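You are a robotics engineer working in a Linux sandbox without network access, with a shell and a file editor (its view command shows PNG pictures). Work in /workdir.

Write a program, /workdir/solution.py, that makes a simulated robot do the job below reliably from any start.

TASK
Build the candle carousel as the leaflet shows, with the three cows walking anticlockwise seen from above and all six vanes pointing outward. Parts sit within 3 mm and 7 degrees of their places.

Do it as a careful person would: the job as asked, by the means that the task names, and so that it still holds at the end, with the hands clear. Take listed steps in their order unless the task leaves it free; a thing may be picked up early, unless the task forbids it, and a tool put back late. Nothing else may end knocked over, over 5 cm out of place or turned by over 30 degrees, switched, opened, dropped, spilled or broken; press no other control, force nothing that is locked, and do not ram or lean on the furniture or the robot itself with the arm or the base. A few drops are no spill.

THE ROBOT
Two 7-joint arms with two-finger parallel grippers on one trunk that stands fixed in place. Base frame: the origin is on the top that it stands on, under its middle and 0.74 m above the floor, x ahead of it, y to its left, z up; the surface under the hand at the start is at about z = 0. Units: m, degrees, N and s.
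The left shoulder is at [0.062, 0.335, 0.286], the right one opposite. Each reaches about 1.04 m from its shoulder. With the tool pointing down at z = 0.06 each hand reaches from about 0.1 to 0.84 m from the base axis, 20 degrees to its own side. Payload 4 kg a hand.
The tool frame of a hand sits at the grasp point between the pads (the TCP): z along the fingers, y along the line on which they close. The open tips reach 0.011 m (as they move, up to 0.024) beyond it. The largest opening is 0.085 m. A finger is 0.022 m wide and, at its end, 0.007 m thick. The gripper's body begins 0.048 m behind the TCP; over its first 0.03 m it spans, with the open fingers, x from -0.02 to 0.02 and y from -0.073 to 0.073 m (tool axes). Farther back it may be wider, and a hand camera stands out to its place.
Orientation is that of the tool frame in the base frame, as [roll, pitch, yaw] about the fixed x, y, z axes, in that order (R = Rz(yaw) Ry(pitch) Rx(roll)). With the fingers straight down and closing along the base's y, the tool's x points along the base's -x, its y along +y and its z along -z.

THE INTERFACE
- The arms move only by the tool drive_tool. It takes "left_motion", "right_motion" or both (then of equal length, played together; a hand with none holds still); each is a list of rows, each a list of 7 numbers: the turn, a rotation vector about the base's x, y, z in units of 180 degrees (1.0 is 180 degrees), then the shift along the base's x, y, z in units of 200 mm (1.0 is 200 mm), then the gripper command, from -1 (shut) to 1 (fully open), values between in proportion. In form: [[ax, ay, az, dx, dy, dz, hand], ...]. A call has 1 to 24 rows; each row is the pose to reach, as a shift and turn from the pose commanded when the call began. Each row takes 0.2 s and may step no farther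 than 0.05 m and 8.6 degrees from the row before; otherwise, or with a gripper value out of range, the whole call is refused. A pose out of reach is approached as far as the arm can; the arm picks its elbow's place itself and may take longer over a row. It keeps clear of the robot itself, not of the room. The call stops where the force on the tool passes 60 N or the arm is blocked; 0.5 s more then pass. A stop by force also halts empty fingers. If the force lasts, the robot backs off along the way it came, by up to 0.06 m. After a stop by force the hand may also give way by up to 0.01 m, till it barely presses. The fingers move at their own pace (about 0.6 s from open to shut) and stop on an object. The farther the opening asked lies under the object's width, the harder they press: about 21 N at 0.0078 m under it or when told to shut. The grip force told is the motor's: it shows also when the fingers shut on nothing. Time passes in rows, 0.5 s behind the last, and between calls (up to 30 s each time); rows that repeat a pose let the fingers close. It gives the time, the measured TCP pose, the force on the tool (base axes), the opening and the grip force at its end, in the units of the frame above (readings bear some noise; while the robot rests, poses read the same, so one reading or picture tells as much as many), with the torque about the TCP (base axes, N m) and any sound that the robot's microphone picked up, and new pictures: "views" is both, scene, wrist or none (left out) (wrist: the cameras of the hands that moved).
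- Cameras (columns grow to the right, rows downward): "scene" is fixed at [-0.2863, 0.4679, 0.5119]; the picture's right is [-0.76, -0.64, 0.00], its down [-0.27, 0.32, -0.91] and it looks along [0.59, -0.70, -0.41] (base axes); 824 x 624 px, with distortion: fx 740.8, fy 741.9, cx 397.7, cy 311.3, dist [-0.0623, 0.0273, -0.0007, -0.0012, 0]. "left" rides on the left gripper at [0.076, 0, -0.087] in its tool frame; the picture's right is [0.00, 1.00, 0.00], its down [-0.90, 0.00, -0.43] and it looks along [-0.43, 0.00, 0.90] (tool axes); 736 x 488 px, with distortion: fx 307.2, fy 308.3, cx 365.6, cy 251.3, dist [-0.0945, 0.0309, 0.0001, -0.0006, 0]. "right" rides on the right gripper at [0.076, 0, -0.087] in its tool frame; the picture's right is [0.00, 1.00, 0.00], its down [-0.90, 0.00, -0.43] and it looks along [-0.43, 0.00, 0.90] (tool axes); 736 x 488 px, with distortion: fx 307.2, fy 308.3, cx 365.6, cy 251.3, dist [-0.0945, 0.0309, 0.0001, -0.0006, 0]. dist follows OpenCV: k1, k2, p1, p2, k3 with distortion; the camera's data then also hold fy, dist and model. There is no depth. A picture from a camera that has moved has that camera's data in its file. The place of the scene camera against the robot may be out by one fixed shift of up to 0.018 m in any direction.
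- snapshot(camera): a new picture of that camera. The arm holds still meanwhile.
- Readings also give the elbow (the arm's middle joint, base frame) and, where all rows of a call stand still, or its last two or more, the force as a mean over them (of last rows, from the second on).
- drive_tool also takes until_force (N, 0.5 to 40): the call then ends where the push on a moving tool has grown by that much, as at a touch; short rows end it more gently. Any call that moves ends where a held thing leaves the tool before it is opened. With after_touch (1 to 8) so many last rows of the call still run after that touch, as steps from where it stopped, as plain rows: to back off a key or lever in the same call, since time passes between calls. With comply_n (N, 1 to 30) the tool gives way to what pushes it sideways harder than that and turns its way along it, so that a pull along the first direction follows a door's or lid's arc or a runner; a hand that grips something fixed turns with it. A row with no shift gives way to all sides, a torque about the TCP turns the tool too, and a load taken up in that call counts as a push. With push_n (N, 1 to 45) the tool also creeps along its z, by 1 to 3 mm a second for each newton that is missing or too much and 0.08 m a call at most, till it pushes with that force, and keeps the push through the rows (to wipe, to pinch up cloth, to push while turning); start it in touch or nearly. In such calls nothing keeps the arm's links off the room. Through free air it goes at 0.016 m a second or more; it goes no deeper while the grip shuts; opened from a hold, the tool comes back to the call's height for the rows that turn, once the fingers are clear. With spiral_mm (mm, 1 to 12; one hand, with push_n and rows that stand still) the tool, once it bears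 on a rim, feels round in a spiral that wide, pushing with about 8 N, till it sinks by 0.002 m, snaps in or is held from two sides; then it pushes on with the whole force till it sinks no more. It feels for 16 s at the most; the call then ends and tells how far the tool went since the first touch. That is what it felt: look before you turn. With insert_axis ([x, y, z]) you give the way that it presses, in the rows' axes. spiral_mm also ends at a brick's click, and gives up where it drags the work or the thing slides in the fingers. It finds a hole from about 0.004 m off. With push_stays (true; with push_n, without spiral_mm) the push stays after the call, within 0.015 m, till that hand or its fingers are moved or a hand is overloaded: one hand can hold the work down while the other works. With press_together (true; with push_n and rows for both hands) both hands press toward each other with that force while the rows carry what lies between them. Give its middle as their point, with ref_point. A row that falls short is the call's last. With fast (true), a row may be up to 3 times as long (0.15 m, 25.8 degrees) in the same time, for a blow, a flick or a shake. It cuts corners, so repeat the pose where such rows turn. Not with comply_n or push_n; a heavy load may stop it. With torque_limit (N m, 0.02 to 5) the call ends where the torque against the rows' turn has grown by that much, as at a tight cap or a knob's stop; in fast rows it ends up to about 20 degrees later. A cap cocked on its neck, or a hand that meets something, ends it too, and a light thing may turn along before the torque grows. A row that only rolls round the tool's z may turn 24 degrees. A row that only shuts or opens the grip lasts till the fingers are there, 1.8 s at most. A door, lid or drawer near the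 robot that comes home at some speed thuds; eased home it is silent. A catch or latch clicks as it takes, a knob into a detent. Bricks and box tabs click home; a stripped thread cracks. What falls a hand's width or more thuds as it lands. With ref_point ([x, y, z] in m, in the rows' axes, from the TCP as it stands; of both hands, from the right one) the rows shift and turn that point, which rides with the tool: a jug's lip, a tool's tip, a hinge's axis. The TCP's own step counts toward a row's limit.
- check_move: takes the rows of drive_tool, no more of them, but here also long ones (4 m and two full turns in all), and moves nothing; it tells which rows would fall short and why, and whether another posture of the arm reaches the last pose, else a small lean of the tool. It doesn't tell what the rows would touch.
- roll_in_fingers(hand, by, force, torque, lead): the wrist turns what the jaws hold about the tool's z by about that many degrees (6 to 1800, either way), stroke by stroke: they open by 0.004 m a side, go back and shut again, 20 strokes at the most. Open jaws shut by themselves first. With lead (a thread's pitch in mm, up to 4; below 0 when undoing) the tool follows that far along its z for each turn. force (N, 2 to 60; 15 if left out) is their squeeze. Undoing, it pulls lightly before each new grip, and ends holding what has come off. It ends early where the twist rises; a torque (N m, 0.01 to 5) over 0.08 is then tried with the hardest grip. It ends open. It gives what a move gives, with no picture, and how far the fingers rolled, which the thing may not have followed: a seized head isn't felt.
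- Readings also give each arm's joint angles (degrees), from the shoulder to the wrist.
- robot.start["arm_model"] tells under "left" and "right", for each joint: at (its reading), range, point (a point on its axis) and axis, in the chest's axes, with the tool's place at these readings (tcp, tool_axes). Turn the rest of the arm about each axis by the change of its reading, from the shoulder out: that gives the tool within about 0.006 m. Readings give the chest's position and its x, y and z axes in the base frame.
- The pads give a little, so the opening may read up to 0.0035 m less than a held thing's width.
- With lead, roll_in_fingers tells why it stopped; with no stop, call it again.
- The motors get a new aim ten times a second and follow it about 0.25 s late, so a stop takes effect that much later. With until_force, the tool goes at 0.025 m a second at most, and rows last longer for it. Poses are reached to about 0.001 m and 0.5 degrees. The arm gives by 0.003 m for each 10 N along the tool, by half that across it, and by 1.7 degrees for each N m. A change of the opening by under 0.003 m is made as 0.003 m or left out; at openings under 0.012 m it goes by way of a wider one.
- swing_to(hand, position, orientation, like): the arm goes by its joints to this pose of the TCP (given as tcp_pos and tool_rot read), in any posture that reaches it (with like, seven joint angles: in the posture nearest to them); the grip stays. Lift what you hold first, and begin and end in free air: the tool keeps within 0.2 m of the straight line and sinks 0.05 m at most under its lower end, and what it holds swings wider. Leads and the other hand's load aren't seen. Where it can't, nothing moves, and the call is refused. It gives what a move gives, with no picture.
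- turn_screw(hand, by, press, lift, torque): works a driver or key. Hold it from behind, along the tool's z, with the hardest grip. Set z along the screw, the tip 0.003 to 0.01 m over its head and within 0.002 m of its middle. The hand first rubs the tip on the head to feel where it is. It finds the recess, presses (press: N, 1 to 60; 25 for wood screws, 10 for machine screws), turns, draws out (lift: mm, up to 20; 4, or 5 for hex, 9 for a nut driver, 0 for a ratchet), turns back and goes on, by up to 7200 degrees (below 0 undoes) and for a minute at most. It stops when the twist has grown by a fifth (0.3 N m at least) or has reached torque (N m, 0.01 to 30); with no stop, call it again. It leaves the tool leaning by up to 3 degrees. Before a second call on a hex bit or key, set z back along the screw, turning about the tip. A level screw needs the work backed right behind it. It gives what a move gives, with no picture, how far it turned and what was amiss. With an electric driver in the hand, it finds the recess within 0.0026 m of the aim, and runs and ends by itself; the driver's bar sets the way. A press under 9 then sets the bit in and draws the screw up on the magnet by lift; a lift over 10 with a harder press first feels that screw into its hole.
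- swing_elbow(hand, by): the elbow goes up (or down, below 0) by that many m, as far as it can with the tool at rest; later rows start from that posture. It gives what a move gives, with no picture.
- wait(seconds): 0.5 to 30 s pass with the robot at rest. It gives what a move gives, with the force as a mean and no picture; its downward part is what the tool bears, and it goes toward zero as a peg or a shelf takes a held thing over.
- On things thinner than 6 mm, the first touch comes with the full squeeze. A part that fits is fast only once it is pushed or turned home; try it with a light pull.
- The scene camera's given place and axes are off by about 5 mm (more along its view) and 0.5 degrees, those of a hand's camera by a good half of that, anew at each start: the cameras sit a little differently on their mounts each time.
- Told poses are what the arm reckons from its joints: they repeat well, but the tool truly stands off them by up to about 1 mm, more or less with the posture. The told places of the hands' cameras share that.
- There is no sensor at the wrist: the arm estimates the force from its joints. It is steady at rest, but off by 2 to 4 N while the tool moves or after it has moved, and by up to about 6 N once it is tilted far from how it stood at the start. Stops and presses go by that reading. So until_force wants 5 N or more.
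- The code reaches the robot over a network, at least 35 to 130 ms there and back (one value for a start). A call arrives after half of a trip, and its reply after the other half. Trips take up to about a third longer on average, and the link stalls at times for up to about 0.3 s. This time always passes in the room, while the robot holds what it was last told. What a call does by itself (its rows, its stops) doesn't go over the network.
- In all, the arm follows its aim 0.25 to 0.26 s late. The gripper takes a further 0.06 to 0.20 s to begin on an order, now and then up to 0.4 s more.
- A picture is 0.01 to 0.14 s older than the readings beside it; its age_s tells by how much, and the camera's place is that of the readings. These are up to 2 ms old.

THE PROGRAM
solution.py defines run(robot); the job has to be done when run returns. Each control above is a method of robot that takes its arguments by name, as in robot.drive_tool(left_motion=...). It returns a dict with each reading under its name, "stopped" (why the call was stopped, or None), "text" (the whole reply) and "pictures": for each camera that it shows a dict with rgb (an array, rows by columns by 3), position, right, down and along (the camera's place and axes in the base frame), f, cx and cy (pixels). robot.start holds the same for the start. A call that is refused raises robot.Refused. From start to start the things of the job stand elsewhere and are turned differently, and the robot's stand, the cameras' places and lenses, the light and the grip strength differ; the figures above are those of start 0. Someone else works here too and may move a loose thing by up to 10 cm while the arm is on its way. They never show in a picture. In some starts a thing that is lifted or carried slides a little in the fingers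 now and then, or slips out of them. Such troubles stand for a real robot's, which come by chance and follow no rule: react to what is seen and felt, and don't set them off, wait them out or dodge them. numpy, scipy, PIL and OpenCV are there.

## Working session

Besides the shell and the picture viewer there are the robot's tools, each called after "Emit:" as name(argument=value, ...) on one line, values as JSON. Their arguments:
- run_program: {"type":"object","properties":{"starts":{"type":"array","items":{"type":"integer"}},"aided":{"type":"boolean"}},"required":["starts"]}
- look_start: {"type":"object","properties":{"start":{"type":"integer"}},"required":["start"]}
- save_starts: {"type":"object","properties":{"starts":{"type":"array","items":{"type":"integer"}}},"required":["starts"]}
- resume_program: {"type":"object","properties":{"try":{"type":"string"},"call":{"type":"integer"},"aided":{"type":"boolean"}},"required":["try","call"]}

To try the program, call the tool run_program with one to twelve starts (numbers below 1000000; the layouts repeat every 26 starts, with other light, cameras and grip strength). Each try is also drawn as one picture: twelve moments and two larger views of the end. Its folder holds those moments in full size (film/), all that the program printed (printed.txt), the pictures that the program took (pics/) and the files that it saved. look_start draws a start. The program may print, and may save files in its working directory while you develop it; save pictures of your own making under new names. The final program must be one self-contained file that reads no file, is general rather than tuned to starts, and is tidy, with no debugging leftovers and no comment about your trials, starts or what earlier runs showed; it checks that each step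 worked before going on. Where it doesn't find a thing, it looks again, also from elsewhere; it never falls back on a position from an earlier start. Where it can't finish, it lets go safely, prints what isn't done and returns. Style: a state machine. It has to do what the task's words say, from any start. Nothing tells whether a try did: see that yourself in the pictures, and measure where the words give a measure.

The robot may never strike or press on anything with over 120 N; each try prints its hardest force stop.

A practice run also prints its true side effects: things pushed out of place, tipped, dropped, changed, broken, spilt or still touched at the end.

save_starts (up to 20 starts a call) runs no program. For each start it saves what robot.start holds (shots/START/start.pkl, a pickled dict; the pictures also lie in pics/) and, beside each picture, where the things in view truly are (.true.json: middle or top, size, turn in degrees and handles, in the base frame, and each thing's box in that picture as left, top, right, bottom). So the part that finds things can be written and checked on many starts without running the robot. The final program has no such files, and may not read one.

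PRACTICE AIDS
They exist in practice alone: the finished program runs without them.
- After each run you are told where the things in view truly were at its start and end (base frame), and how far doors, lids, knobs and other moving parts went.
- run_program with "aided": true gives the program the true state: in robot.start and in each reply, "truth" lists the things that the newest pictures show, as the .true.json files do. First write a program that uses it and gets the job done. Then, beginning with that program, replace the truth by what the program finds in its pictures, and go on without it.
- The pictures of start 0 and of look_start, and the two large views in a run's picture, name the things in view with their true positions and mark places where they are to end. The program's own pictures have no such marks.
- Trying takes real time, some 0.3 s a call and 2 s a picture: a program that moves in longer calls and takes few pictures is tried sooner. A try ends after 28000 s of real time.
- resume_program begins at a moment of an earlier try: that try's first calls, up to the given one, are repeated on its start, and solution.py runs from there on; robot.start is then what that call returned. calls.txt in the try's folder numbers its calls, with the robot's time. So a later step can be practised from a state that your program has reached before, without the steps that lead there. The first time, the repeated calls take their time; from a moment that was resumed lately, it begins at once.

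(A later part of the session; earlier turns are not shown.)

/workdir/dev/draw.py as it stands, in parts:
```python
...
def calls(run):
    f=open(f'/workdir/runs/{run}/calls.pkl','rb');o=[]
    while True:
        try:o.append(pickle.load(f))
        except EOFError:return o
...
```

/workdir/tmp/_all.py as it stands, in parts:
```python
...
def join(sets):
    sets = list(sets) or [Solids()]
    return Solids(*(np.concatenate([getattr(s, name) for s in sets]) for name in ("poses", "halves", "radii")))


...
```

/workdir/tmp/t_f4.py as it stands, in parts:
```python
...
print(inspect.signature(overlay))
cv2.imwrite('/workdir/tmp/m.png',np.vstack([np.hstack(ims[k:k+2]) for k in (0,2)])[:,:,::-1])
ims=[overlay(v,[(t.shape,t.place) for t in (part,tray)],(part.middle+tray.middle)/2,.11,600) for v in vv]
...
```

```bash
cd /workdir && cat src/h_arm.py src/k_hand.py
```

```text
# ------------------------------------------------------------------ one arm

class Trouble(Exception):
    """A step did not go as planned."""


SWIVELS = np.arange(-75, 76, 15)
JOINT_COST = np.array([1.0, 1.0, 0.7, 0.7, 0.4, 0.5, 0.25])
LONGEST_SWING = np.radians([50, 45, 60, 55, 90, 80, 130])


class Arm:
    """Postures, routes and moves of one arm, kept clear of the solids it is given."""

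    def __init__(self, link, side):
        self.link, self.side = link, side
        start = link.reading
        chest = pose(np.array(start["chest axes"]).T, start["chest position"])
        self.kin = Kinematics(start["arm_model"][side], chest)
        p, axes = self.kin.points, self.kin.axes
        self.column = rod(p[0] * [1, 1, 0], p[1], 0.055) + rod(p[1] - 0.01 * Z, p[1], 0.075)
        self.columns = self.column + self.column.at(shift(-2 * p[0, 1] * Y))
        self.limbs = join([rod(p[1] + 0.05 * Z, p[3], 0.056),
                           rod(p[3] - 0.028 * axes[3], p[3] + 0.028 * axes[3], 0.056),
                           rod(p[3], p[5], 0.049),
                           rod(p[5] - 0.025 * axes[5], p[5] + 0.025 * axes[5], 0.046),
                           rod(p[5], p[5] + 0.07 * Z, 0.052)])
        self.limb_links = [1, 2, 3, 4, 5]
        self.aim = self.tool
        self.opening = OPEN
        self.load = Solids()

    def read(self, name):
        return np.array(self.link.reading[f"{self.side}_{name}"], float)

    @property
    def tool(self):
        return pose(Rotation.from_euler("xyz", self.read("tool_rot"), degrees=True).as_matrix(), self.read("tcp_pos"))

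    @property
    def joints(self):
        return np.radians(self.read("joint angles"))

    @property
    def width(self):
        return round(float(self.read("gripper_width")), 4)

    def hand(self, widest=OPEN):
        return hand_solids(min(max(self.width, self.opening), widest)) + self.load

    def moved(self):
        """Called after each move."""

    def solids(self, q=None, hand=None, margin=0.0):
        """The whole arm in a posture, as an obstacle for the other one."""
        links, tools = self.kin.forward((self.joints if q is None else q)[None])
        limbs = Solids(links[0, self.limb_links] @ self.limbs.poses, self.limbs.halves, self.limbs.radii)
        return (self.column + limbs).grown(margin) + (self.hand() if hand is None else hand).at(tools[0])

    def limb_gaps(self, q, world, cap=0.05):
        """Clearance of the links from the world, and of the hand from the shoulders."""
        links, tools = self.kin.forward(q)
        gaps = gaps_of(links[:, self.limb_links] @ self.limbs.poses, self.limbs, world, cap)
        gaps = np.minimum(gaps, clearance(PALM, tools, self.columns, cap))
        upper_arm = np.linalg.inv(links[:, 1]) @ tools
        return np.minimum(gaps, clearance(PALM, upper_arm, self.limbs.only([0]), cap))

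    def postures(self, target, world, near=None):
        """Postures that reach a pose with the links clear, and their costs, the best first."""
        q = self.kin.guesses(target, SWIVELS)
        q = q[self.kin.room(q) > 0.08]
        if len(q):
            q, reached = self.kin.solve(target, q, 3)
            q = q[reached & (self.kin.room(q) > 0.12)]
        if not len(q):
            return q, np.zeros(0)
        gaps = self.limb_gaps(q, world)
        elbow = self.kin.shoulder[2] + self.kin.upper * np.cos(q[:, 1])
        cost = (0.25 * np.abs(q - (self.joints if near is None else near)) @ JOINT_COST
                + 30 * (0.05 - gaps) + 4 * np.maximum(0.45 - self.kin.room(q), 0)
                + 4 * np.maximum(0.58 - elbow, 0) + 3 * np.maximum(0.35 - np.abs(q[:, 5]), 0)
                + 3 * np.maximum(0.4 - q[:, 3], 0) + 0.6 * (q[:, 1] < 0))
        order = [i for i in np.argsort(cost) if gaps[i] > 0.015]
        return q[order], cost[order]

    def follow(self, q, targets, world):
        """The posture after straight moves through these poses, or None if a limit or solid is in the way."""
        here, trace = self.kin.tool_at(q), [q]
        for target in targets:
            distance, angle = difference(here, target)
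            count = math.ceil(max(distance / 0.04, angle / 12, 1e-3))
            for k in range(1, count + 1):
                q, reached = self.kin.solve(between(here, target, k / count), q[None], 3)
                q = q[0]
                if not reached[0] or self.kin.room(q) < 0.07:
                    return None
                trace.append(q)
            here = target
        return q if self.limb_gaps(np.array(trace), world).min() > 0.012 else None

    def gaps_along(self, q, world, hand):
        """How much room a posture leaves; the links are thicker than they need be, so theirs counts for more."""
        tools = self.kin.forward(q)[1]
        return np.minimum(self.limb_gaps(q, world, 0.02) + 0.01, clearance(hand, tools, world + self.column, 0.03))

    def route(self, goal, world, opening=OPEN, seed=0):
        """Postures to pass on a free way to the goal posture, with the fingers no wider than so, or None."""
        start, hand, random = self.joints, self.hand(opening), np.random.default_rng(seed)
        ends = np.array([start, goal])
        end_gaps = self.gaps_along(ends, world, hand)
        if end_gaps[1] < 0:
            return None
        end_gaps = np.minimum(end_gaps, 0.02) - np.clip(end_gaps / 2, MM, 4 * MM)

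        def free(a, b):
            q = np.linspace(a, b, int(np.abs(b - a).max() / 0.035) + 2)
            away = np.abs(q[:, None] - ends).max(2)
            wanted = np.minimum(0.025, (end_gaps + 0.05 * away).min(1))
            return all((self.gaps_along(q[k::4], world, hand) > wanted[k::4]).all() for k in (2, 0, 1, 3) if k < len(q))

        if free(start, goal):
            return [goal]
        trees = [[(start, None)], [(goal, None)]]
        for tree in trees:
            root = tree[0][0]
            tool = self.kin.tool_at(root)
            for way, step in itertools.product((unit(self.kin.shoulder * [0, 1, 0] - tool[:3, 3] + 0.4 * Z), -tool[:3, 2], Z), (0.05, 0.11, 0.2)):
                q, reached = self.kin.solve(shift(step * way) @ tool, root[None], 6)
                node = min(tree, key=lambda n: np.abs(n[0] - q[0]) @ JOINT_COST)
                if reached[0] and self.kin.room(q[0]) > 0.05 and free(node[0], q[0]):
                    tree.append((q[0], node))
        pairs = sorted(itertools.product(*trees), key=lambda pair: self.length(self.joined(*pair)))
        meeting = next((pair for pair in pairs[1:] if free(pair[0][0], pair[1][0])), None)
        for attempt in range(0 if meeting else 900):
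            grow, other = trees[attempt % 2], trees[1 - attempt % 2]
            wish = start + random.random() * (goal - start) + random.normal(0, min(0.25 + attempt / 500, 0.9), 7)
            wish = np.clip(wish, *(self.kin.limits + [0.1, -0.1]).T)
            node = min(grow, key=lambda n: np.abs(n[0] - wish) @ JOINT_COST)
            step = node[0] + (wish - node[0]) * min(1, 0.6 / np.abs(wish - node[0]).max())
            if free(node[0], step):
                grow.append((step, node))
                near = min(other, key=lambda n: np.abs(n[0] - step) @ JOINT_COST)
                if free(step, near[0]):
                    meeting = (near, grow[-1]) if attempt % 2 else (grow[-1], near)
                    break
        return meeting and self.shortened(self.shortened(self.joined(*meeting)[::-1], free)[::-1], free)[1:]

    @staticmethod
    def joined(first, second):
        """The postures from the root of one tree by way of two nodes to the root of the other."""
        def branch(node):
            return [node[0]] + (branch(node[1]) if node[1] else [])
        return branch(first)[::-1] + branch(second)

    @staticmethod
    def length(path):
        return norm(np.diff(path, axis=0) * JOINT_COST).sum()

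    @staticmethod
    def shortened(path, free):
        """The path with its corners cut."""
        path = [q for a, b in zip(path, path[1:]) for q in np.linspace(a, b, 3, endpoint=False)] + path[-1:]
        kept, i = path[:1], 0
        while i < len(path) - 1:
            i = next(j for j in range(len(path) - 1, i, -1) if j <= i - i % 3 + 3 or free(path[i], path[j]))
            kept.append(path[i])
        return kept

    def swing(self, q):
        """Go straight in joint space, in pieces so short that the arm has no call to seek a way of its own."""
        tools = self.kin.forward(np.linspace(self.joints, q, 9))[1][:, :3, 3]
        short = ((np.abs(q - self.joints) < LONGEST_SWING).all() and norm(tools - np.linspace(tools[0], tools[-1], 9)).max() < 0.1
                 and tools[:, 2].min() > min(tools[0, 2], tools[-1, 2]) - 0.025)
        target = self.kin.tool_at(q)
        if short:
            try:
                self.link.call("swing_to", hand=self.side, position=target[:3, 3].tolist(), like=np.degrees(q).tolist(),
                               orientation=Rotation.from_matrix(target[:3, :3]).as_euler("xyz", degrees=True).tolist())
            except Trouble:
                short = np.abs(q - self.joints).max() < 0.2
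                if short:
                    self.slide(target)
        if not short:
            self.swing((self.joints + q) / 2)
            return self.swing(q)
        elbows = apply(self.kin.forward(q[None])[0][0, 2], self.kin.points[3]), self.read("elbow")
        astray = self.link.reading["stopped"] or difference(self.tool, target)[0] > 0.01 or math.dist(*elbows) > 0.04
        self.aim = self.tool if astray else target
        self.moved()
        if astray:
            raise Trouble(f"the {self.side} arm did not get where it was sent")

    def travel(self, goal, world):
        path = next(filter(None, (self.route(goal, world, seed=seed) for seed in range(4))), None)
        if path is None:
            raise Trouble(f"the {self.side} arm has no free way")
        for q in path:
            self.swing(q)

    def drive(self, targets, **options):
        """One call that passes these poses, one to a row; tells why it stopped, if it did."""
        grip = 2 * self.opening / OPEN - 1
        rows = [[*(rotation_vector(t @ inverse(self.aim)) / np.pi).tolist(),
                 *((t[:3, 3] - self.aim[:3, 3]) / 0.2).tolist(), grip] for t in targets]
        stopped = self.link.call("drive_tool", **{self.side + "_motion": rows}, **options)["stopped"]
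        self.aim = targets[-1]
        self.moved()
        if stopped or difference(self.tool, self.aim)[0] > 0.004:
            self.aim = self.tool
        return stopped

    def slide(self, target, pace=0.025, **options):
        """Move the tool straight to a pose, so many metres to a row."""
        start = self.aim
        distance, angle = difference(start, target)
        count = math.ceil(max(distance / pace, angle / 6, 1e-3))
        rows = [between(start, target, k / count) for k in range(1, count + 1)]
        for i in range(0, count, 24):
            stopped = self.drive(rows[i:i + 24], **options)
            if stopped:
                return stopped
        return None

    def set_fingers(self, opening):
        self.opening = float(np.clip(opening, 0, OPEN))
        self.drive([self.aim] * 2)


class Link:
    """The robot's interface, with the newest readings kept."""

    def __init__(self, robot):
        self.robot, self.reading = robot, dict(robot.start)

    def call(self, name, **arguments):
        try:
            reply = getattr(self.robot, name)(**arguments)
        except self.robot.Refused as refusal:
            raise Trouble(f"{name} was refused: {refusal}") from None
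        self.reading.update(reply)
        return reply


# ------------------------------------------------------------------ an arm with its camera and what it holds

PARKED = {"left": (-10, -18, 0, 80, 0, 105), "right": (-25, -20, -25, 76, 0, 105)}
CLEAR, EMPTY = 0.018, 0.6 * MM


def way_out(tool, direction, hand, world, least):
    """The nearest pose in a direction, at least so far off, at which the hand is well clear of the world."""
    poses = np.array([shift(step * direction) @ tool for step in np.arange(least, 0.2, 0.01)])
    gaps = clearance(hand, poses, world, CLEAR)
    blocked = np.flatnonzero(gaps < min(gaps[0], MM) - 1e-4)
    return poses[gaps[:blocked[0] if len(blocked) else None].argmax()]


class Hand(Arm):
    def __init__(self, link, side, scene):
        super().__init__(link, side)
        self.scene, self.lens = scene, Lens(link.reading["pictures"][side])
        self.other = self.part = self.grasp = None

    def surroundings(self):
        return self.scene.solids(self.part, self.other.part) + self.other.solids(margin=0.01)

    def parked(self):
        return np.r_[np.radians(PARKED[self.side]), np.clip(self.joints[6], -2.5, 2.5)]

    def go(self, q, *unseen):
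        if difference(self.kin.tool_at(q), self.tool)[0] > 0.01 or np.abs(q - self.joints).max() > 0.2:
            things = join([TABLE] + [thing.solids() for thing in self.scene.others(self.part, self.other.part)])
            if clearance(self.hand(), self.tool, things)[0] < -3 * MM:
                raise Trouble(f"the {self.side} hand is not clear of the things round it")
            self.travel(q, join([self.surroundings(), *unseen]))

    def bring(self, q, opening, *unseen):
        """Take the empty hand somewhere, with the fingers no wider on the way than they have to be."""
        if opening < self.opening:
            self.set_fingers(opening)
        self.go(q, *unseen)
        if opening > self.opening:
            self.set_fingers(opening)

    def park(self, *unseen):
        self.go(self.parked(), *unseen)

    def make_room(self):
        """Park the other arm, after this one if this one is in its way."""
        if self.other.route(self.other.parked(), self.other.surroundings()) is None:
            self.park()
        self.other.park()

    def moved(self):
        if self.part:
            self.part.place = self.tool @ inverse(self.grasp.tools[0])
            if not self.has(self.grasp):
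                raise Trouble(f"the {self.part.kind.name} slipped in the {self.side} hand")

    def has(self, grasp):
        return self.width > EMPTY and abs(self.width - grasp.widths[0]) < 4 * MM

    def grip_again(self):
        """Let the fingers finish shutting on a part that has slipped; if it is gone, it has to be looked for."""
        part, grasp = self.part, self.grasp
        self.forget()
        self.set_fingers(0)
        if self.width > EMPTY:
            self.hold(part, grasp)
        else:
            self.scene.things.remove(part)

    def hold(self, part, grasp):
        """Note how the part sits in the fingers now."""
        self.part, self.grasp = part, Grasps([inverse(part.place) @ self.tool], [self.width], *grasp.columns[2:])
        self.load = part.kind.solids.at(inverse(self.grasp.tools[0]))

    def belief(self, doubt):
        """How the held part may have moved: the pads let it slide and turn only between them."""
        pads = self.tool @ shift((tip_reach(self.width) - 5 * MM) * Z)
        return Belief(self.part.place, doubt * np.array([2, 6, 2]), doubt * MM * np.array([1.5, 0.7, 1.5]), pads)

    def forget(self):
        self.part, self.grasp, self.load = None, None, Solids()

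    def shut(self, grasp):
        self.set_fingers(0)
        if not self.has(grasp):
            raise Trouble(f"the {self.side} hand shut to {self.width / MM:.0f} mm instead of {grasp.widths[0] / MM:.0f}")

    def let_go(self):
        opening = max(self.grasp.openings[0], self.width + 4 * MM)
        self.forget()
        self.set_fingers(opening)

    def reach(self, target, pace=0.005):
        """Move straight, feeling for anything in the way. A push that is gone at rest may be the arm's own friction."""
        before = self.read("wrist_force")
        if self.slide(target, pace, until_force=8):
            if norm(self.read("wrist_force") - before) > 5 or self.slide(target, pace, until_force=8):
                raise Trouble(f"the {self.side} hand met something")

    def hop(self, target):
        """Go to a pose that is very near by way of one above it, since the joints stick over short ways."""
        if self.drive([shift(2.5 * MM * Z) @ target] * 2 + [target]):
            raise Trouble(f"the {self.side} hand was stopped")

    def lower(self, most, lag):
        """Go down in small steps till something bears the hand, so that it stays so far over its aim."""
        start = self.aim
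        for depth in np.linspace(0, most, math.ceil(max(most, 0) / (1.3 * MM)) + 1)[1:]:
            if self.drive([shift(-depth * Z) @ start]):
                raise Trouble(f"the {self.side} hand was stopped")
            if self.tool[2, 3] - start[2, 3] + depth > lag:
                return

    def leave(self, direction, least):
        """Move straight till the hand is well clear of everything."""
        if self.slide(way_out(self.aim, direction, self.hand(), self.surroundings(), least), 0.012):
            raise Trouble(f"the {self.side} hand was stopped as it left")

    def back_off(self):
        self.leave(-self.tool[:3, 2], STAND_OFF)

    def put_down(self):
        """Set what is held on whatever is under it."""
        self.slide(shift(-self.tool[2, 3] * Z) @ self.aim, 0.003, until_force=6)
        self.let_go()

    def look(self):
        picture = self.link.call("snapshot", camera=self.side)["pictures"][self.side]
        own = (finger_solids(self.width).grown(MM) + PALM.only([1])).at(self.tool)
        return View(self.lens, picture, own + self.other.solids(hand=hand_solids(self.other.width).grown(MM)))
```

```bash
cd /workdir && cat > dev/tl.py <<'EOF'
# timeline of a final-build run: python3 dev/tl.py RUN t0 t1 ; sheet: python3 dev/tl.py RUN pics n n n
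import json,glob,sys,numpy as np,cv2
run=sys.argv[1];T={int(l.split()[0]):float(l.split()[1]) for l in open(f'/workdir/runs/{run}/calls.txt')}
P={int(f.split('/')[-1].split('_')[0]):f for f in glob.glob(f'/workdir/runs/{run}/pics/*.json') if 'true' not in f}
if sys.argv[2]=='pics':
    ims=[]
    for n in map(int,sys.argv[3:]):
        im=cv2.imread(P[n][:-4]+'png');im=(255*(im/255)**.7).astype('u1');cv2.putText(im,f"{n} {P[n].split('_')[-1][:-5]}",(5,22),0,.8,(0,255,255),2);ims.append(im)
    c=2 if len(ims)<=4 else 3;ims+=[ims[0]*0]*(-len(ims)%c)
    im=np.vstack([np.hstack(ims[k:k+c]) for k in range(0,len(ims),c)]);s=min(1,1650/im.shape[1]);cv2.imwrite('/workdir/tmp/m.png',cv2.resize(im,None,fx=s,fy=s,interpolation=cv2.INTER_AREA))
else:
    out=[];sv=None
    for n in sorted(P):
        t=T.get(n,T.get(n-1,0))
        if float(sys.argv[2])<=t<=float(sys.argv[3]):
            d=json.load(open(P[n]));p=np.array(d['position'])
            if abs(p[2]-.35)<.004:
                if not sv: sv=[n,n,t];out.append(sv)
                sv[1]=n
            else:
                sv=None;out.append(f"{n}{P[n].split('_')[-1][0]}@{t:.0f}({p[0]*100:.0f},{p[1]*100:.0f},{p[2]*100:.0f})")
    print(' '.join(o if isinstance(o,str) else f'\n[SURVEY {o[0]}-{o[1]} @{o[2]:.0f}]\n' for o in out))
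EOF
python3 dev/tl.py 026_start222 2350 6100
```

```text
1422l@2359(29,25,13) 1431l@2370(33,-5,32) 1432r@2371(35,-23,25) 1434l@2374(33,-5,31) 1435r@2374(35,-23,25) 1437l@2379(33,-5,31) 1438r@2383(35,-23,25) 1440l@2385(33,-5,31) 1441r@2390(35,-23,25) 1443l@2392(33,-5,31) 1444r@2392(35,-23,25) 1462l@2404(33,-5,34) 1463r@2404(35,-23,25) 1468l@2408(43,20,16) 1473l@2413(42,20,15) 1478l@2432(32,25,18) 1479r@2434(47,-3,26) 1481r@2435(45,0,23) 1482l@2438(32,25,18) 1487r@2448(43,2,21) 1494r@2460(28,-2,26) 1495l@2460(34,30,22) 1497l@2462(33,27,19) 1498r@2463(28,-2,26) 1503l@2476(32,25,17) 1511l@2484(32,-11,33) 1512r@2485(20,-18,30) 1514l@2487(32,-11,31) 1515r@2487(20,-18,30) 1517l@2494(33,-11,30) 1518r@2500(20,-18,30) 1520l@2507(33,-11,30) 1521r@2508(20,-18,30) 1523l@2514(33,-11,30) 1524r@2514(20,-18,30) 1541l@2526(33,-11,34) 1542r@2527(20,-18,30) 1548l@2532(41,-23,9) 1553l@2541(40,-26,8) 1560l@2551(28,32,23) 1561r@2555(40,-2,18) 1563r@2558(38,2,15) 1564l@2564(28,32,23) 1569r@2572(37,4,15) 1574r@2586(44,1,20) 1575l@2588(29,30,25) 1577l@2590(27,26,22) 1578r@2595(44,1,20) 1584l@2611(26,23,21) 1593l@2635(24,-10,33) 1594r@2638(38,-21,25) 1596l@2642(24,-10,31) 1597r@2644(38,-21,25) 1599l@2649(24,-10,31) 1600r@2649(38,-21,25) 1617l@2702(23,-10,34) 1618r@2704(38,-21,25) 
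[SURVEY 1625-2681 @2720]
 2687l@5518(12,-17,28) 2692l@5532(16,-15,29) 2696l@5545(32,16,19) 2706l@5575(31,15,21) 
[SURVEY 2711-2917 @5581]
```

```bash
cd /workdir && python3 dev/tl.py 026_start222 0 1900 | python3 -c "
import sys
for l in sys.stdin:
    w=l.split()
    if w: print(' '.join(w if len(w)<12 else w[:3]+['...']+w[-8:]))"; python3 dev/tl.py 026_start222 6100 7300 | cut -c1-500 | head -12
```

```text
0r@0(44,-35,39)
[SURVEY 6-67 @11]
71l@180(41,-19,18) 77l@192(40,-19,17) 81l@197(50,19,15) ... 118l@231(24,-14,25) 119r@231(41,-15,12) 121l@234(25,-15,25) 122r@234(41,-15,12) 125l@239(25,-14,25) 126r@241(41,-15,12) 146l@287(25,-14,31) 147r@287(41,-15,12)
[SURVEY 155-206 @307]
212l@409(9,-6,16) 217l@412(9,-7,14) 224l@418(14,-8,16) ... 528l@780(30,-13,18) 529r@782(46,-19,12) 531l@786(30,-13,17) 532r@788(46,-19,12) 534l@792(30,-12,17) 535r@795(46,-19,12) 552l@829(30,-12,22) 553r@831(46,-19,12)
[SURVEY 560-611 @849]
616l@931(41,-25,21) 621l@937(41,-25,20) 628l@951(26,-3,20) ... 658l@1004(26,-3,22) 659r@1010(29,-22,17) 667r@1025(40,13,17) 672r@1035(41,14,15) 677r@1049(5,-6,15) 687r@1074(6,-4,16) 693r@1091(34,9,20) 698r@1102(36,10,17)
[SURVEY 708-756 @1132]
759l@1200(45,33,16) 765l@1213(45,32,14) 770l@1219(44,17,14) ... 804l@1275(44,13,10) 805l@1277(44,13,10) 816l@1304(45,11,11) 820l@1311(52,24,13) 825l@1323(51,24,11) 826l@1328(51,24,11) 836l@1346(53,24,13) 842r@1362(42,22,19)
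[SURVEY 854-903 @1402]
908r@1468(44,29,17) 914r@1475(45,28,15) 916r@1486(44,30,15) ... 1043l@1664(40,-8,21) 1051r@1689(28,-0,28) 1052l@1696(40,-8,21) 1054r@1698(28,-0,26) 1055l@1698(40,-8,21) 1073r@1742(28,-0,30) 1074l@1761(40,-8,21) 1081l@1779(11,2,19)
[SURVEY 1087-1134 @1793]
1139l@1860(7,-2,19) 1144l@1868(6,-1,17) 1151l@1873(24,-8,32) ... 1154l@1875(24,-8,31) 1155r@1876(28,-21,21) 1157l@1876(24,-8,31) 1158r@1878(28,-21,21) 1160l@1878(24,-8,31) 1161r@1879(28,-21,21) 1163l@1880(24,-8,31) 1164r@1880(28,-21,21)
[SURVEY 3415-3460 @0]
3470r@0(21,-20,18) 3475r@0(17,-20,17) 3485r@0(35,-24,11) 3486l@0(43,3,12) 3488r@0(35,-24,11) 3495r@0(35,-24,11) 3496l@0(11,-11,15) 3498r@0(35,-24,11) 3507r@0(35,-24,11) 3508l@0(19,-5,16)

[SURVEY 2923-2954 @6113]
 2962r@6190(36,-10,24) 2967r@6204(32,-7,24) 2973r@6218(29,0,27) 2974l@6218(39,22,32) 2976l@6223(36,18,29) 2977r@6225(29,0,27) 2983l@6242(35,16,28) 2986l@6250(34,16,28) 2987r@6250(33,-6,31) 2989r@6260(31,-2,29) 2990l@6260(34,16,28) 2995r@6276(29,0,27) 3003r@6294(32,-7,24) 3004l@6294(42,6,10) 3007r@6300(32,-7,33) 3018r@6325(26,8,21) 3019l@6325(33,30,28) 3021l@6338(32,26,25) 3022r@6338(26,8,21) 3027l@6353(31,24,23) 3037l@6379(34,16,28) 3038r@6382(33,-6,31) 3040r@6386(30,-2,29) 3041l@6391(34,16,28) 
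[SURVEY 3073-3165 @6466]
 3171l@6682(14,-11,27) 3176l@6691(16,-11,26) 3181l@6703(52,22,14) 3192l@6735(53,20,15) 3198r@6745(24,-10,25) 3205l@6785(27,-22,23) 3210l@6792(30,-21,29) 3217l@6812(33,-21,16) 3218r@6812(43,-25,11) 3220l@6818(33,-21,16) 3227l@6840(33,-21,16) 3228r@6842(36,-0,21) 3230l@6843(31,-20,17) 3231r@6843(36,-0,21) 3234l@6847(31,-20,20) 3243l@6861(31,-20,18) 3244r@6861(37,-25,19) 3246l@6863(31,-20,17) 3247r@6864(37,-25,19) 3251l@6877(31,-20,21) 3256l@6889(4,-13,16) 
[SURVEY 3271-3318 @6911]
 3325r@7030(14,20,15) 3330r@7045(14,18,13) 3337r@7062(27,-6,29) 3338l@7062(34,10,12) 3341r@7081(27,-6,32) 3351r@7101(41,0,20) 3352l@7102(28,28,26) 3354l@7106(27,25,23) 3355r@7107(41,0,20) 3360l@7123(27,23,21) 3362l@7130(27,23,21) 3363r@7130(43,-6,24) 3365r@7135(42,-2,22) 3366l@7135(27,23,21) 3371r@7149(41,-0,21) 3375r@7157(26,-1,24) 3376l@7157(40,29,20) 3378l@7161(39,25,18) 3379r@7164(26,-1,24) 3384l@7181(38,23,16) 3386l@7182(38,23,16) 3387r@7187(29,-10,25) 3389l@7190(38,23,16) 3395l@7202(26,4,5
```

```bash
cd /workdir && sed -n 690,709p runs/026_start222/calls.txt | tr '\n' ';'; sed -n 836,856p runs/026_start222/calls.txt | tr '\n' ';'; python3 dev/tl.py 026_start222 pics 693 698 708 720 836 842
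```

```text
690 1084.7 s swing_to;691 1084.8 s snapshot;692 1091.3 s swing_to;693 1091.4 s snapshot;694 1093.6 s swing_to;695 1096.2 s swing_to;696 1098.7 s swing_to;697 1100.0 s swing_to;698 1102.1 s swing_to;699 1104.4 s swing_to;700 1104.5 s snapshot;701 1107.0 s swing_to;702 1109.5 s swing_to;703 1111.9 s swing_to;704 1112.0 s snapshot;705 1129.2 s swing_to;706 1131.1 s swing_to;707 1131.2 s snapshot;708 1132.3 s drive_tool;709 1134.9 s drive_tool;836 1345.8 s snapshot;837 1350.6 s swing_to;838 1355.2 s swing_to;839 1355.3 s snapshot;840 1358.4 s swing_to;841 1361.2 s swing_to;842 1362.5 s swing_to;843 1364.6 s swing_to;844 1367.0 s swing_to;845 1367.0 s snapshot;846 1369.2 s swing_to;847 1369.2 s snapshot;848 1390.8 s swing_to;849 1392.3 s drive_tool;850 1395.1 s swing_to;851 1397.9 s swing_to;852 1398.0 s snapshot;853 1399.3 s drive_tool;854 1401.8 s drive_tool;855 1403.0 s drive_tool;856 1404.2 s drive_tool;
```

View /workdir/tmp/m.png

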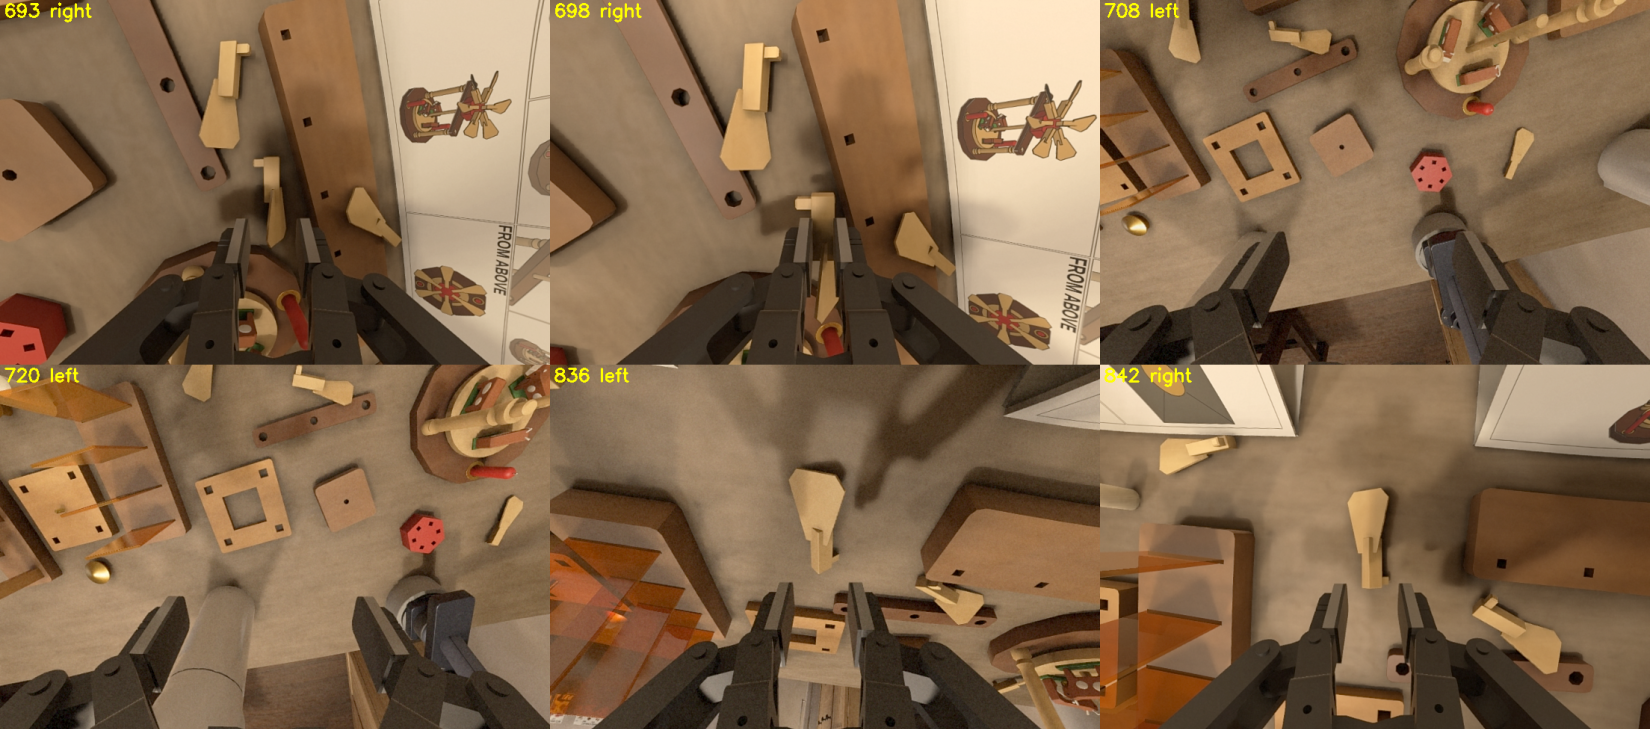

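```bash
cd /workdir && python3 dev/tl.py 026_start222 pics 2681 2687 2692 2696 2706 2711 2962 2967 2973; ls runs/026_start222/pics | grep -E "^2(6[6-9]|7[01]).*png" | tr '\n' ' '
```

```text
2671_right.png 2674_right.png 2679_left.png 2681_left.png 2687_left.png 2692_left.png 2696_left.png 269_left.png 2706_left.png 2711_left.png 2713_left.png 2715_left.png 2718_left.png 
```

View /workdir/tmp/m.png

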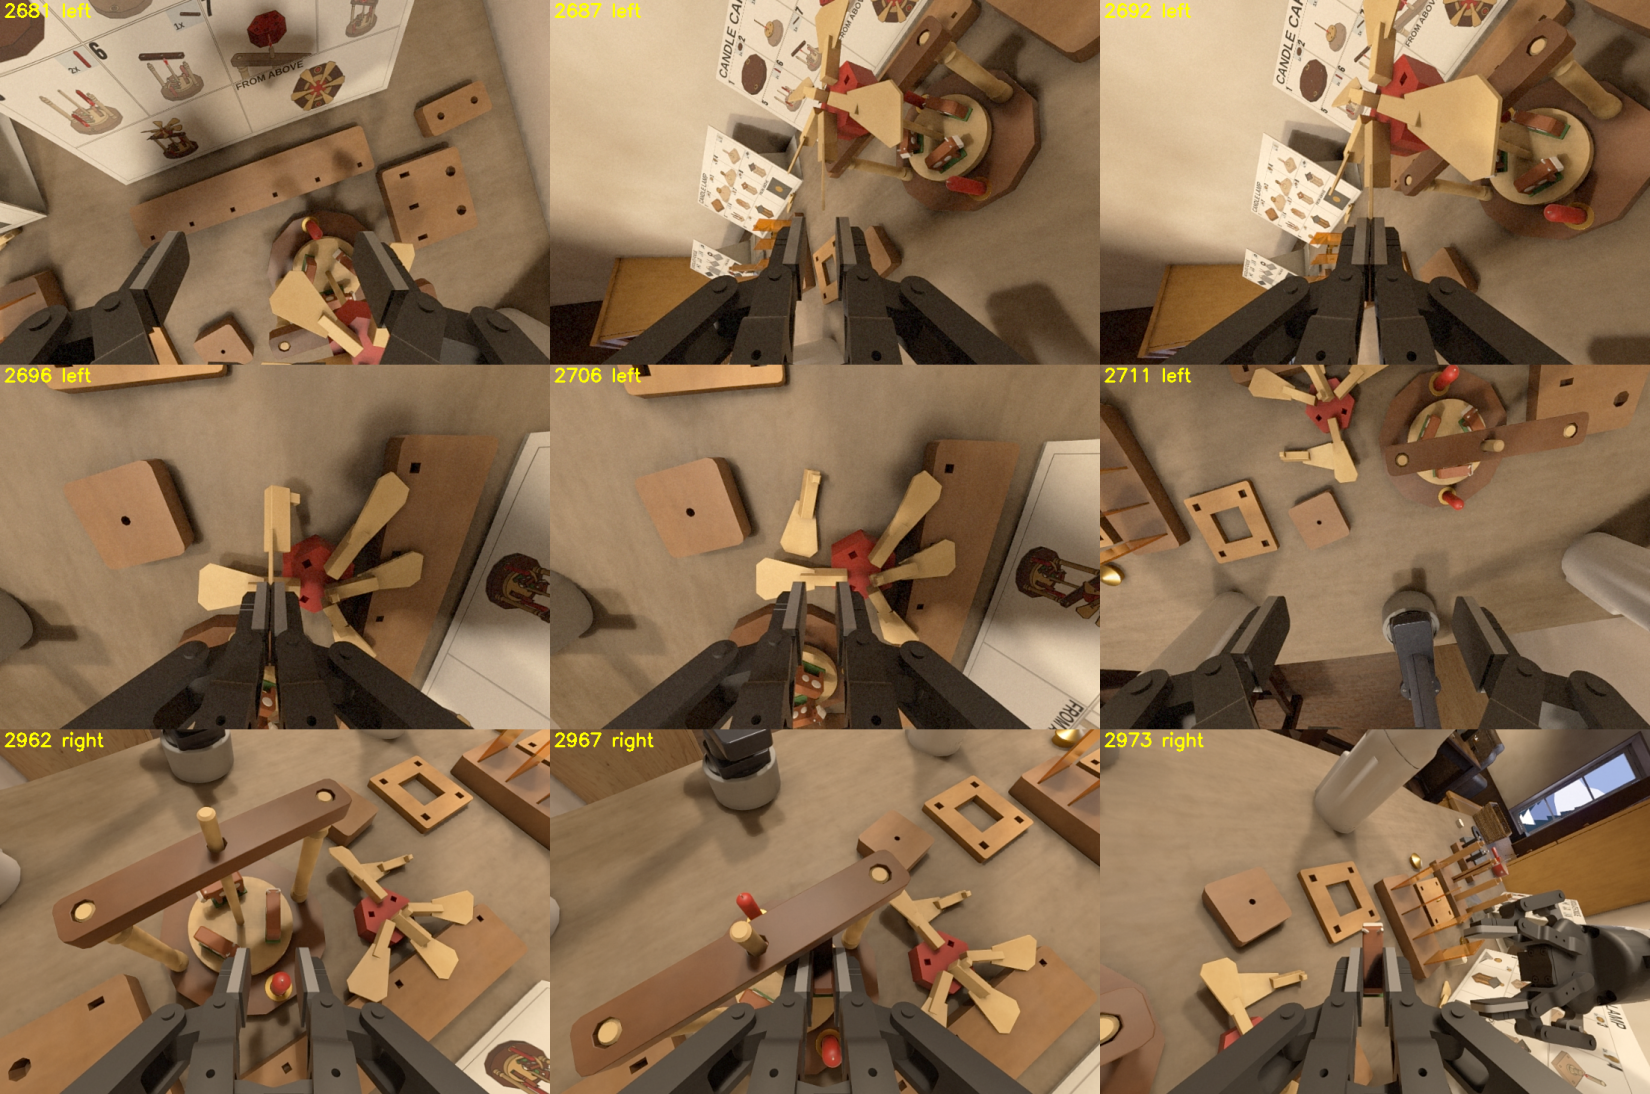

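```bash
cd /workdir && python3 dev/tl.py 026_start209 0 4000 | python3 -c "
import sys
for l in sys.stdin:
    w=l.split()
    if w: print(' '.join(w if len(w)<26 else w[:8]+['...']+w[-16:]))"
```

```text
0r@0(34,-35,39)
[SURVEY 7-69 @12]
74l@185(31,-24,16) 80l@196(29,-24,17) 84l@201(5,-6,14) 96l@224(3,-6,16) 100l@228(30,-2,16) 106l@245(30,-2,15) 111l@251(43,32,19) 124l@266(43,31,18) ... 591l@891(14,-4,17) 592r@891(32,-14,20) 600l@912(14,-4,17) 601r@915(32,-14,20) 603l@917(14,-4,16) 604r@921(32,-14,20) 606l@923(14,-4,17) 607r@926(32,-14,20) 609l@930(15,-4,17) 610r@932(32,-14,20) 612l@937(14,-4,17) 613r@937(32,-14,20) 615l@943(14,-4,17) 616r@943(32,-14,20) 631l@987(13,-4,21) 632r@989(32,-14,20)
[SURVEY 643-693 @1040]
698l@1231(18,-20,18) 713l@1261(19,-18,17) 715l@1265(2,-15,14) 719l@1272(22,-17,17) 721l@1277(18,-19,17) 728l@1295(20,-17,17) 731l@1300(20,-15,16) 739l@1315(20,-12,17) 741l@1320(22,-14,16) 749l@1340(22,-11,17) 752l@1345(24,-6,16) 761l@1365(23,-9,16) 764l@1372(20,-13,17)
[SURVEY 776-824 @1416]
828l@1595(17,-16,16) 837l@1612(19,-13,17) 840l@1622(21,-9,16) 841l@1629(21,-9,16) 850l@1646(21,-12,17) 852l@1652(19,-16,16) 861l@1674(20,-13,16) 864l@1679(25,-14,16) 873l@1728(24,-11,17)
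[SURVEY 881-929 @1736]
937r@1928(12,3,15) 948r@1947(10,5,16) 950r@1955(16,5,16) 959r@1973(15,2,16) 967l@1991(17,-13,16) 968l@1991(17,-13,16) 978l@2018(20,-11,16) 980l@2023(21,-14,16) 989l@2044(21,-11,17) 991l@2047(11,-8,16) 1000l@2074(11,-5,16)
[SURVEY 1009-1057 @2090]
1061l@2223(21,-5,17) 1066l@2229(20,-6,16) 1070l@2255(33,15,15) 1083l@2282(33,15,17) 1086l@2293(36,18,16) 1095l@2312(34,16,16) 1098l@2322(34,18,17) 1107l@2343(32,16,16) 1113r@2353(29,22,16) 1122r@2372(29,19,16) 1124r@2377(33,16,16) 1133r@2423(30,14,16) 1135r@2426(30,19,16)
[SURVEY 1144-1196 @2463]
1201r@2651(37,12,16) 1210r@2689(37,9,16) 1213r@2692(23,13,14) 1222r@2724(28,15,14) 1225r@2728(36,10,18) 1235r@2750(34,11,19) 1237r@2752(42,9,15) 1239r@2754(42,10,15) 1248r@2776(39,10,15) 1250r@2782(27,16,14) 1259r@2806(31,16,14) 1262r@2814(35,9,23) 1266r@2825(43,2,16) 1275r@2850(40,3,21) 1277r@2855(40,13,14) 1286r@2900(37,13,14) 1288r@2902(22,16,14) 1297r@2960(25,15,14)
[SURVEY 1303-1353 @2967]
1356l@3200(38,7,17) 1364l@3210(36,9,19) 1367l@3220(39,6,16) 1368l@3222(39,6,16) 1377l@3252(37,9,17) 1380l@3256(41,8,16) 1389l@3288(38,9,16) 1391l@3290(46,7,14) ... 1481l@3583(34,13,14) 1485l@3588(22,-4,16) 1494l@3622(25,-4,19) 1497l@3626(38,-0,18) 1506l@3645(34,-0,17) 1509l@3653(23,-2,16) 1518l@3672(26,-4,18) 1522l@3684(38,14,14) 1531l@3710(35,12,14) 1537r@3724(23,12,15) 1546r@3772(21,10,15) 1549r@3780(30,14,15) 1552r@3786(31,13,14) 1553r@3806(31,13,14) 1562r@3817(28,14,14) 1564r@3818(14,8,16)
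[SURVEY 1573-1622 @0]
1629r@0(15,10,16) 1631r@0(13,4,16) 1640r@0(16,3,19)
```

```bash
cd /workdir && python3 dev/tl.py 026_start209 pics 591 615 616 631 632 698 713 1070 1201
```

```text
(no output)
```

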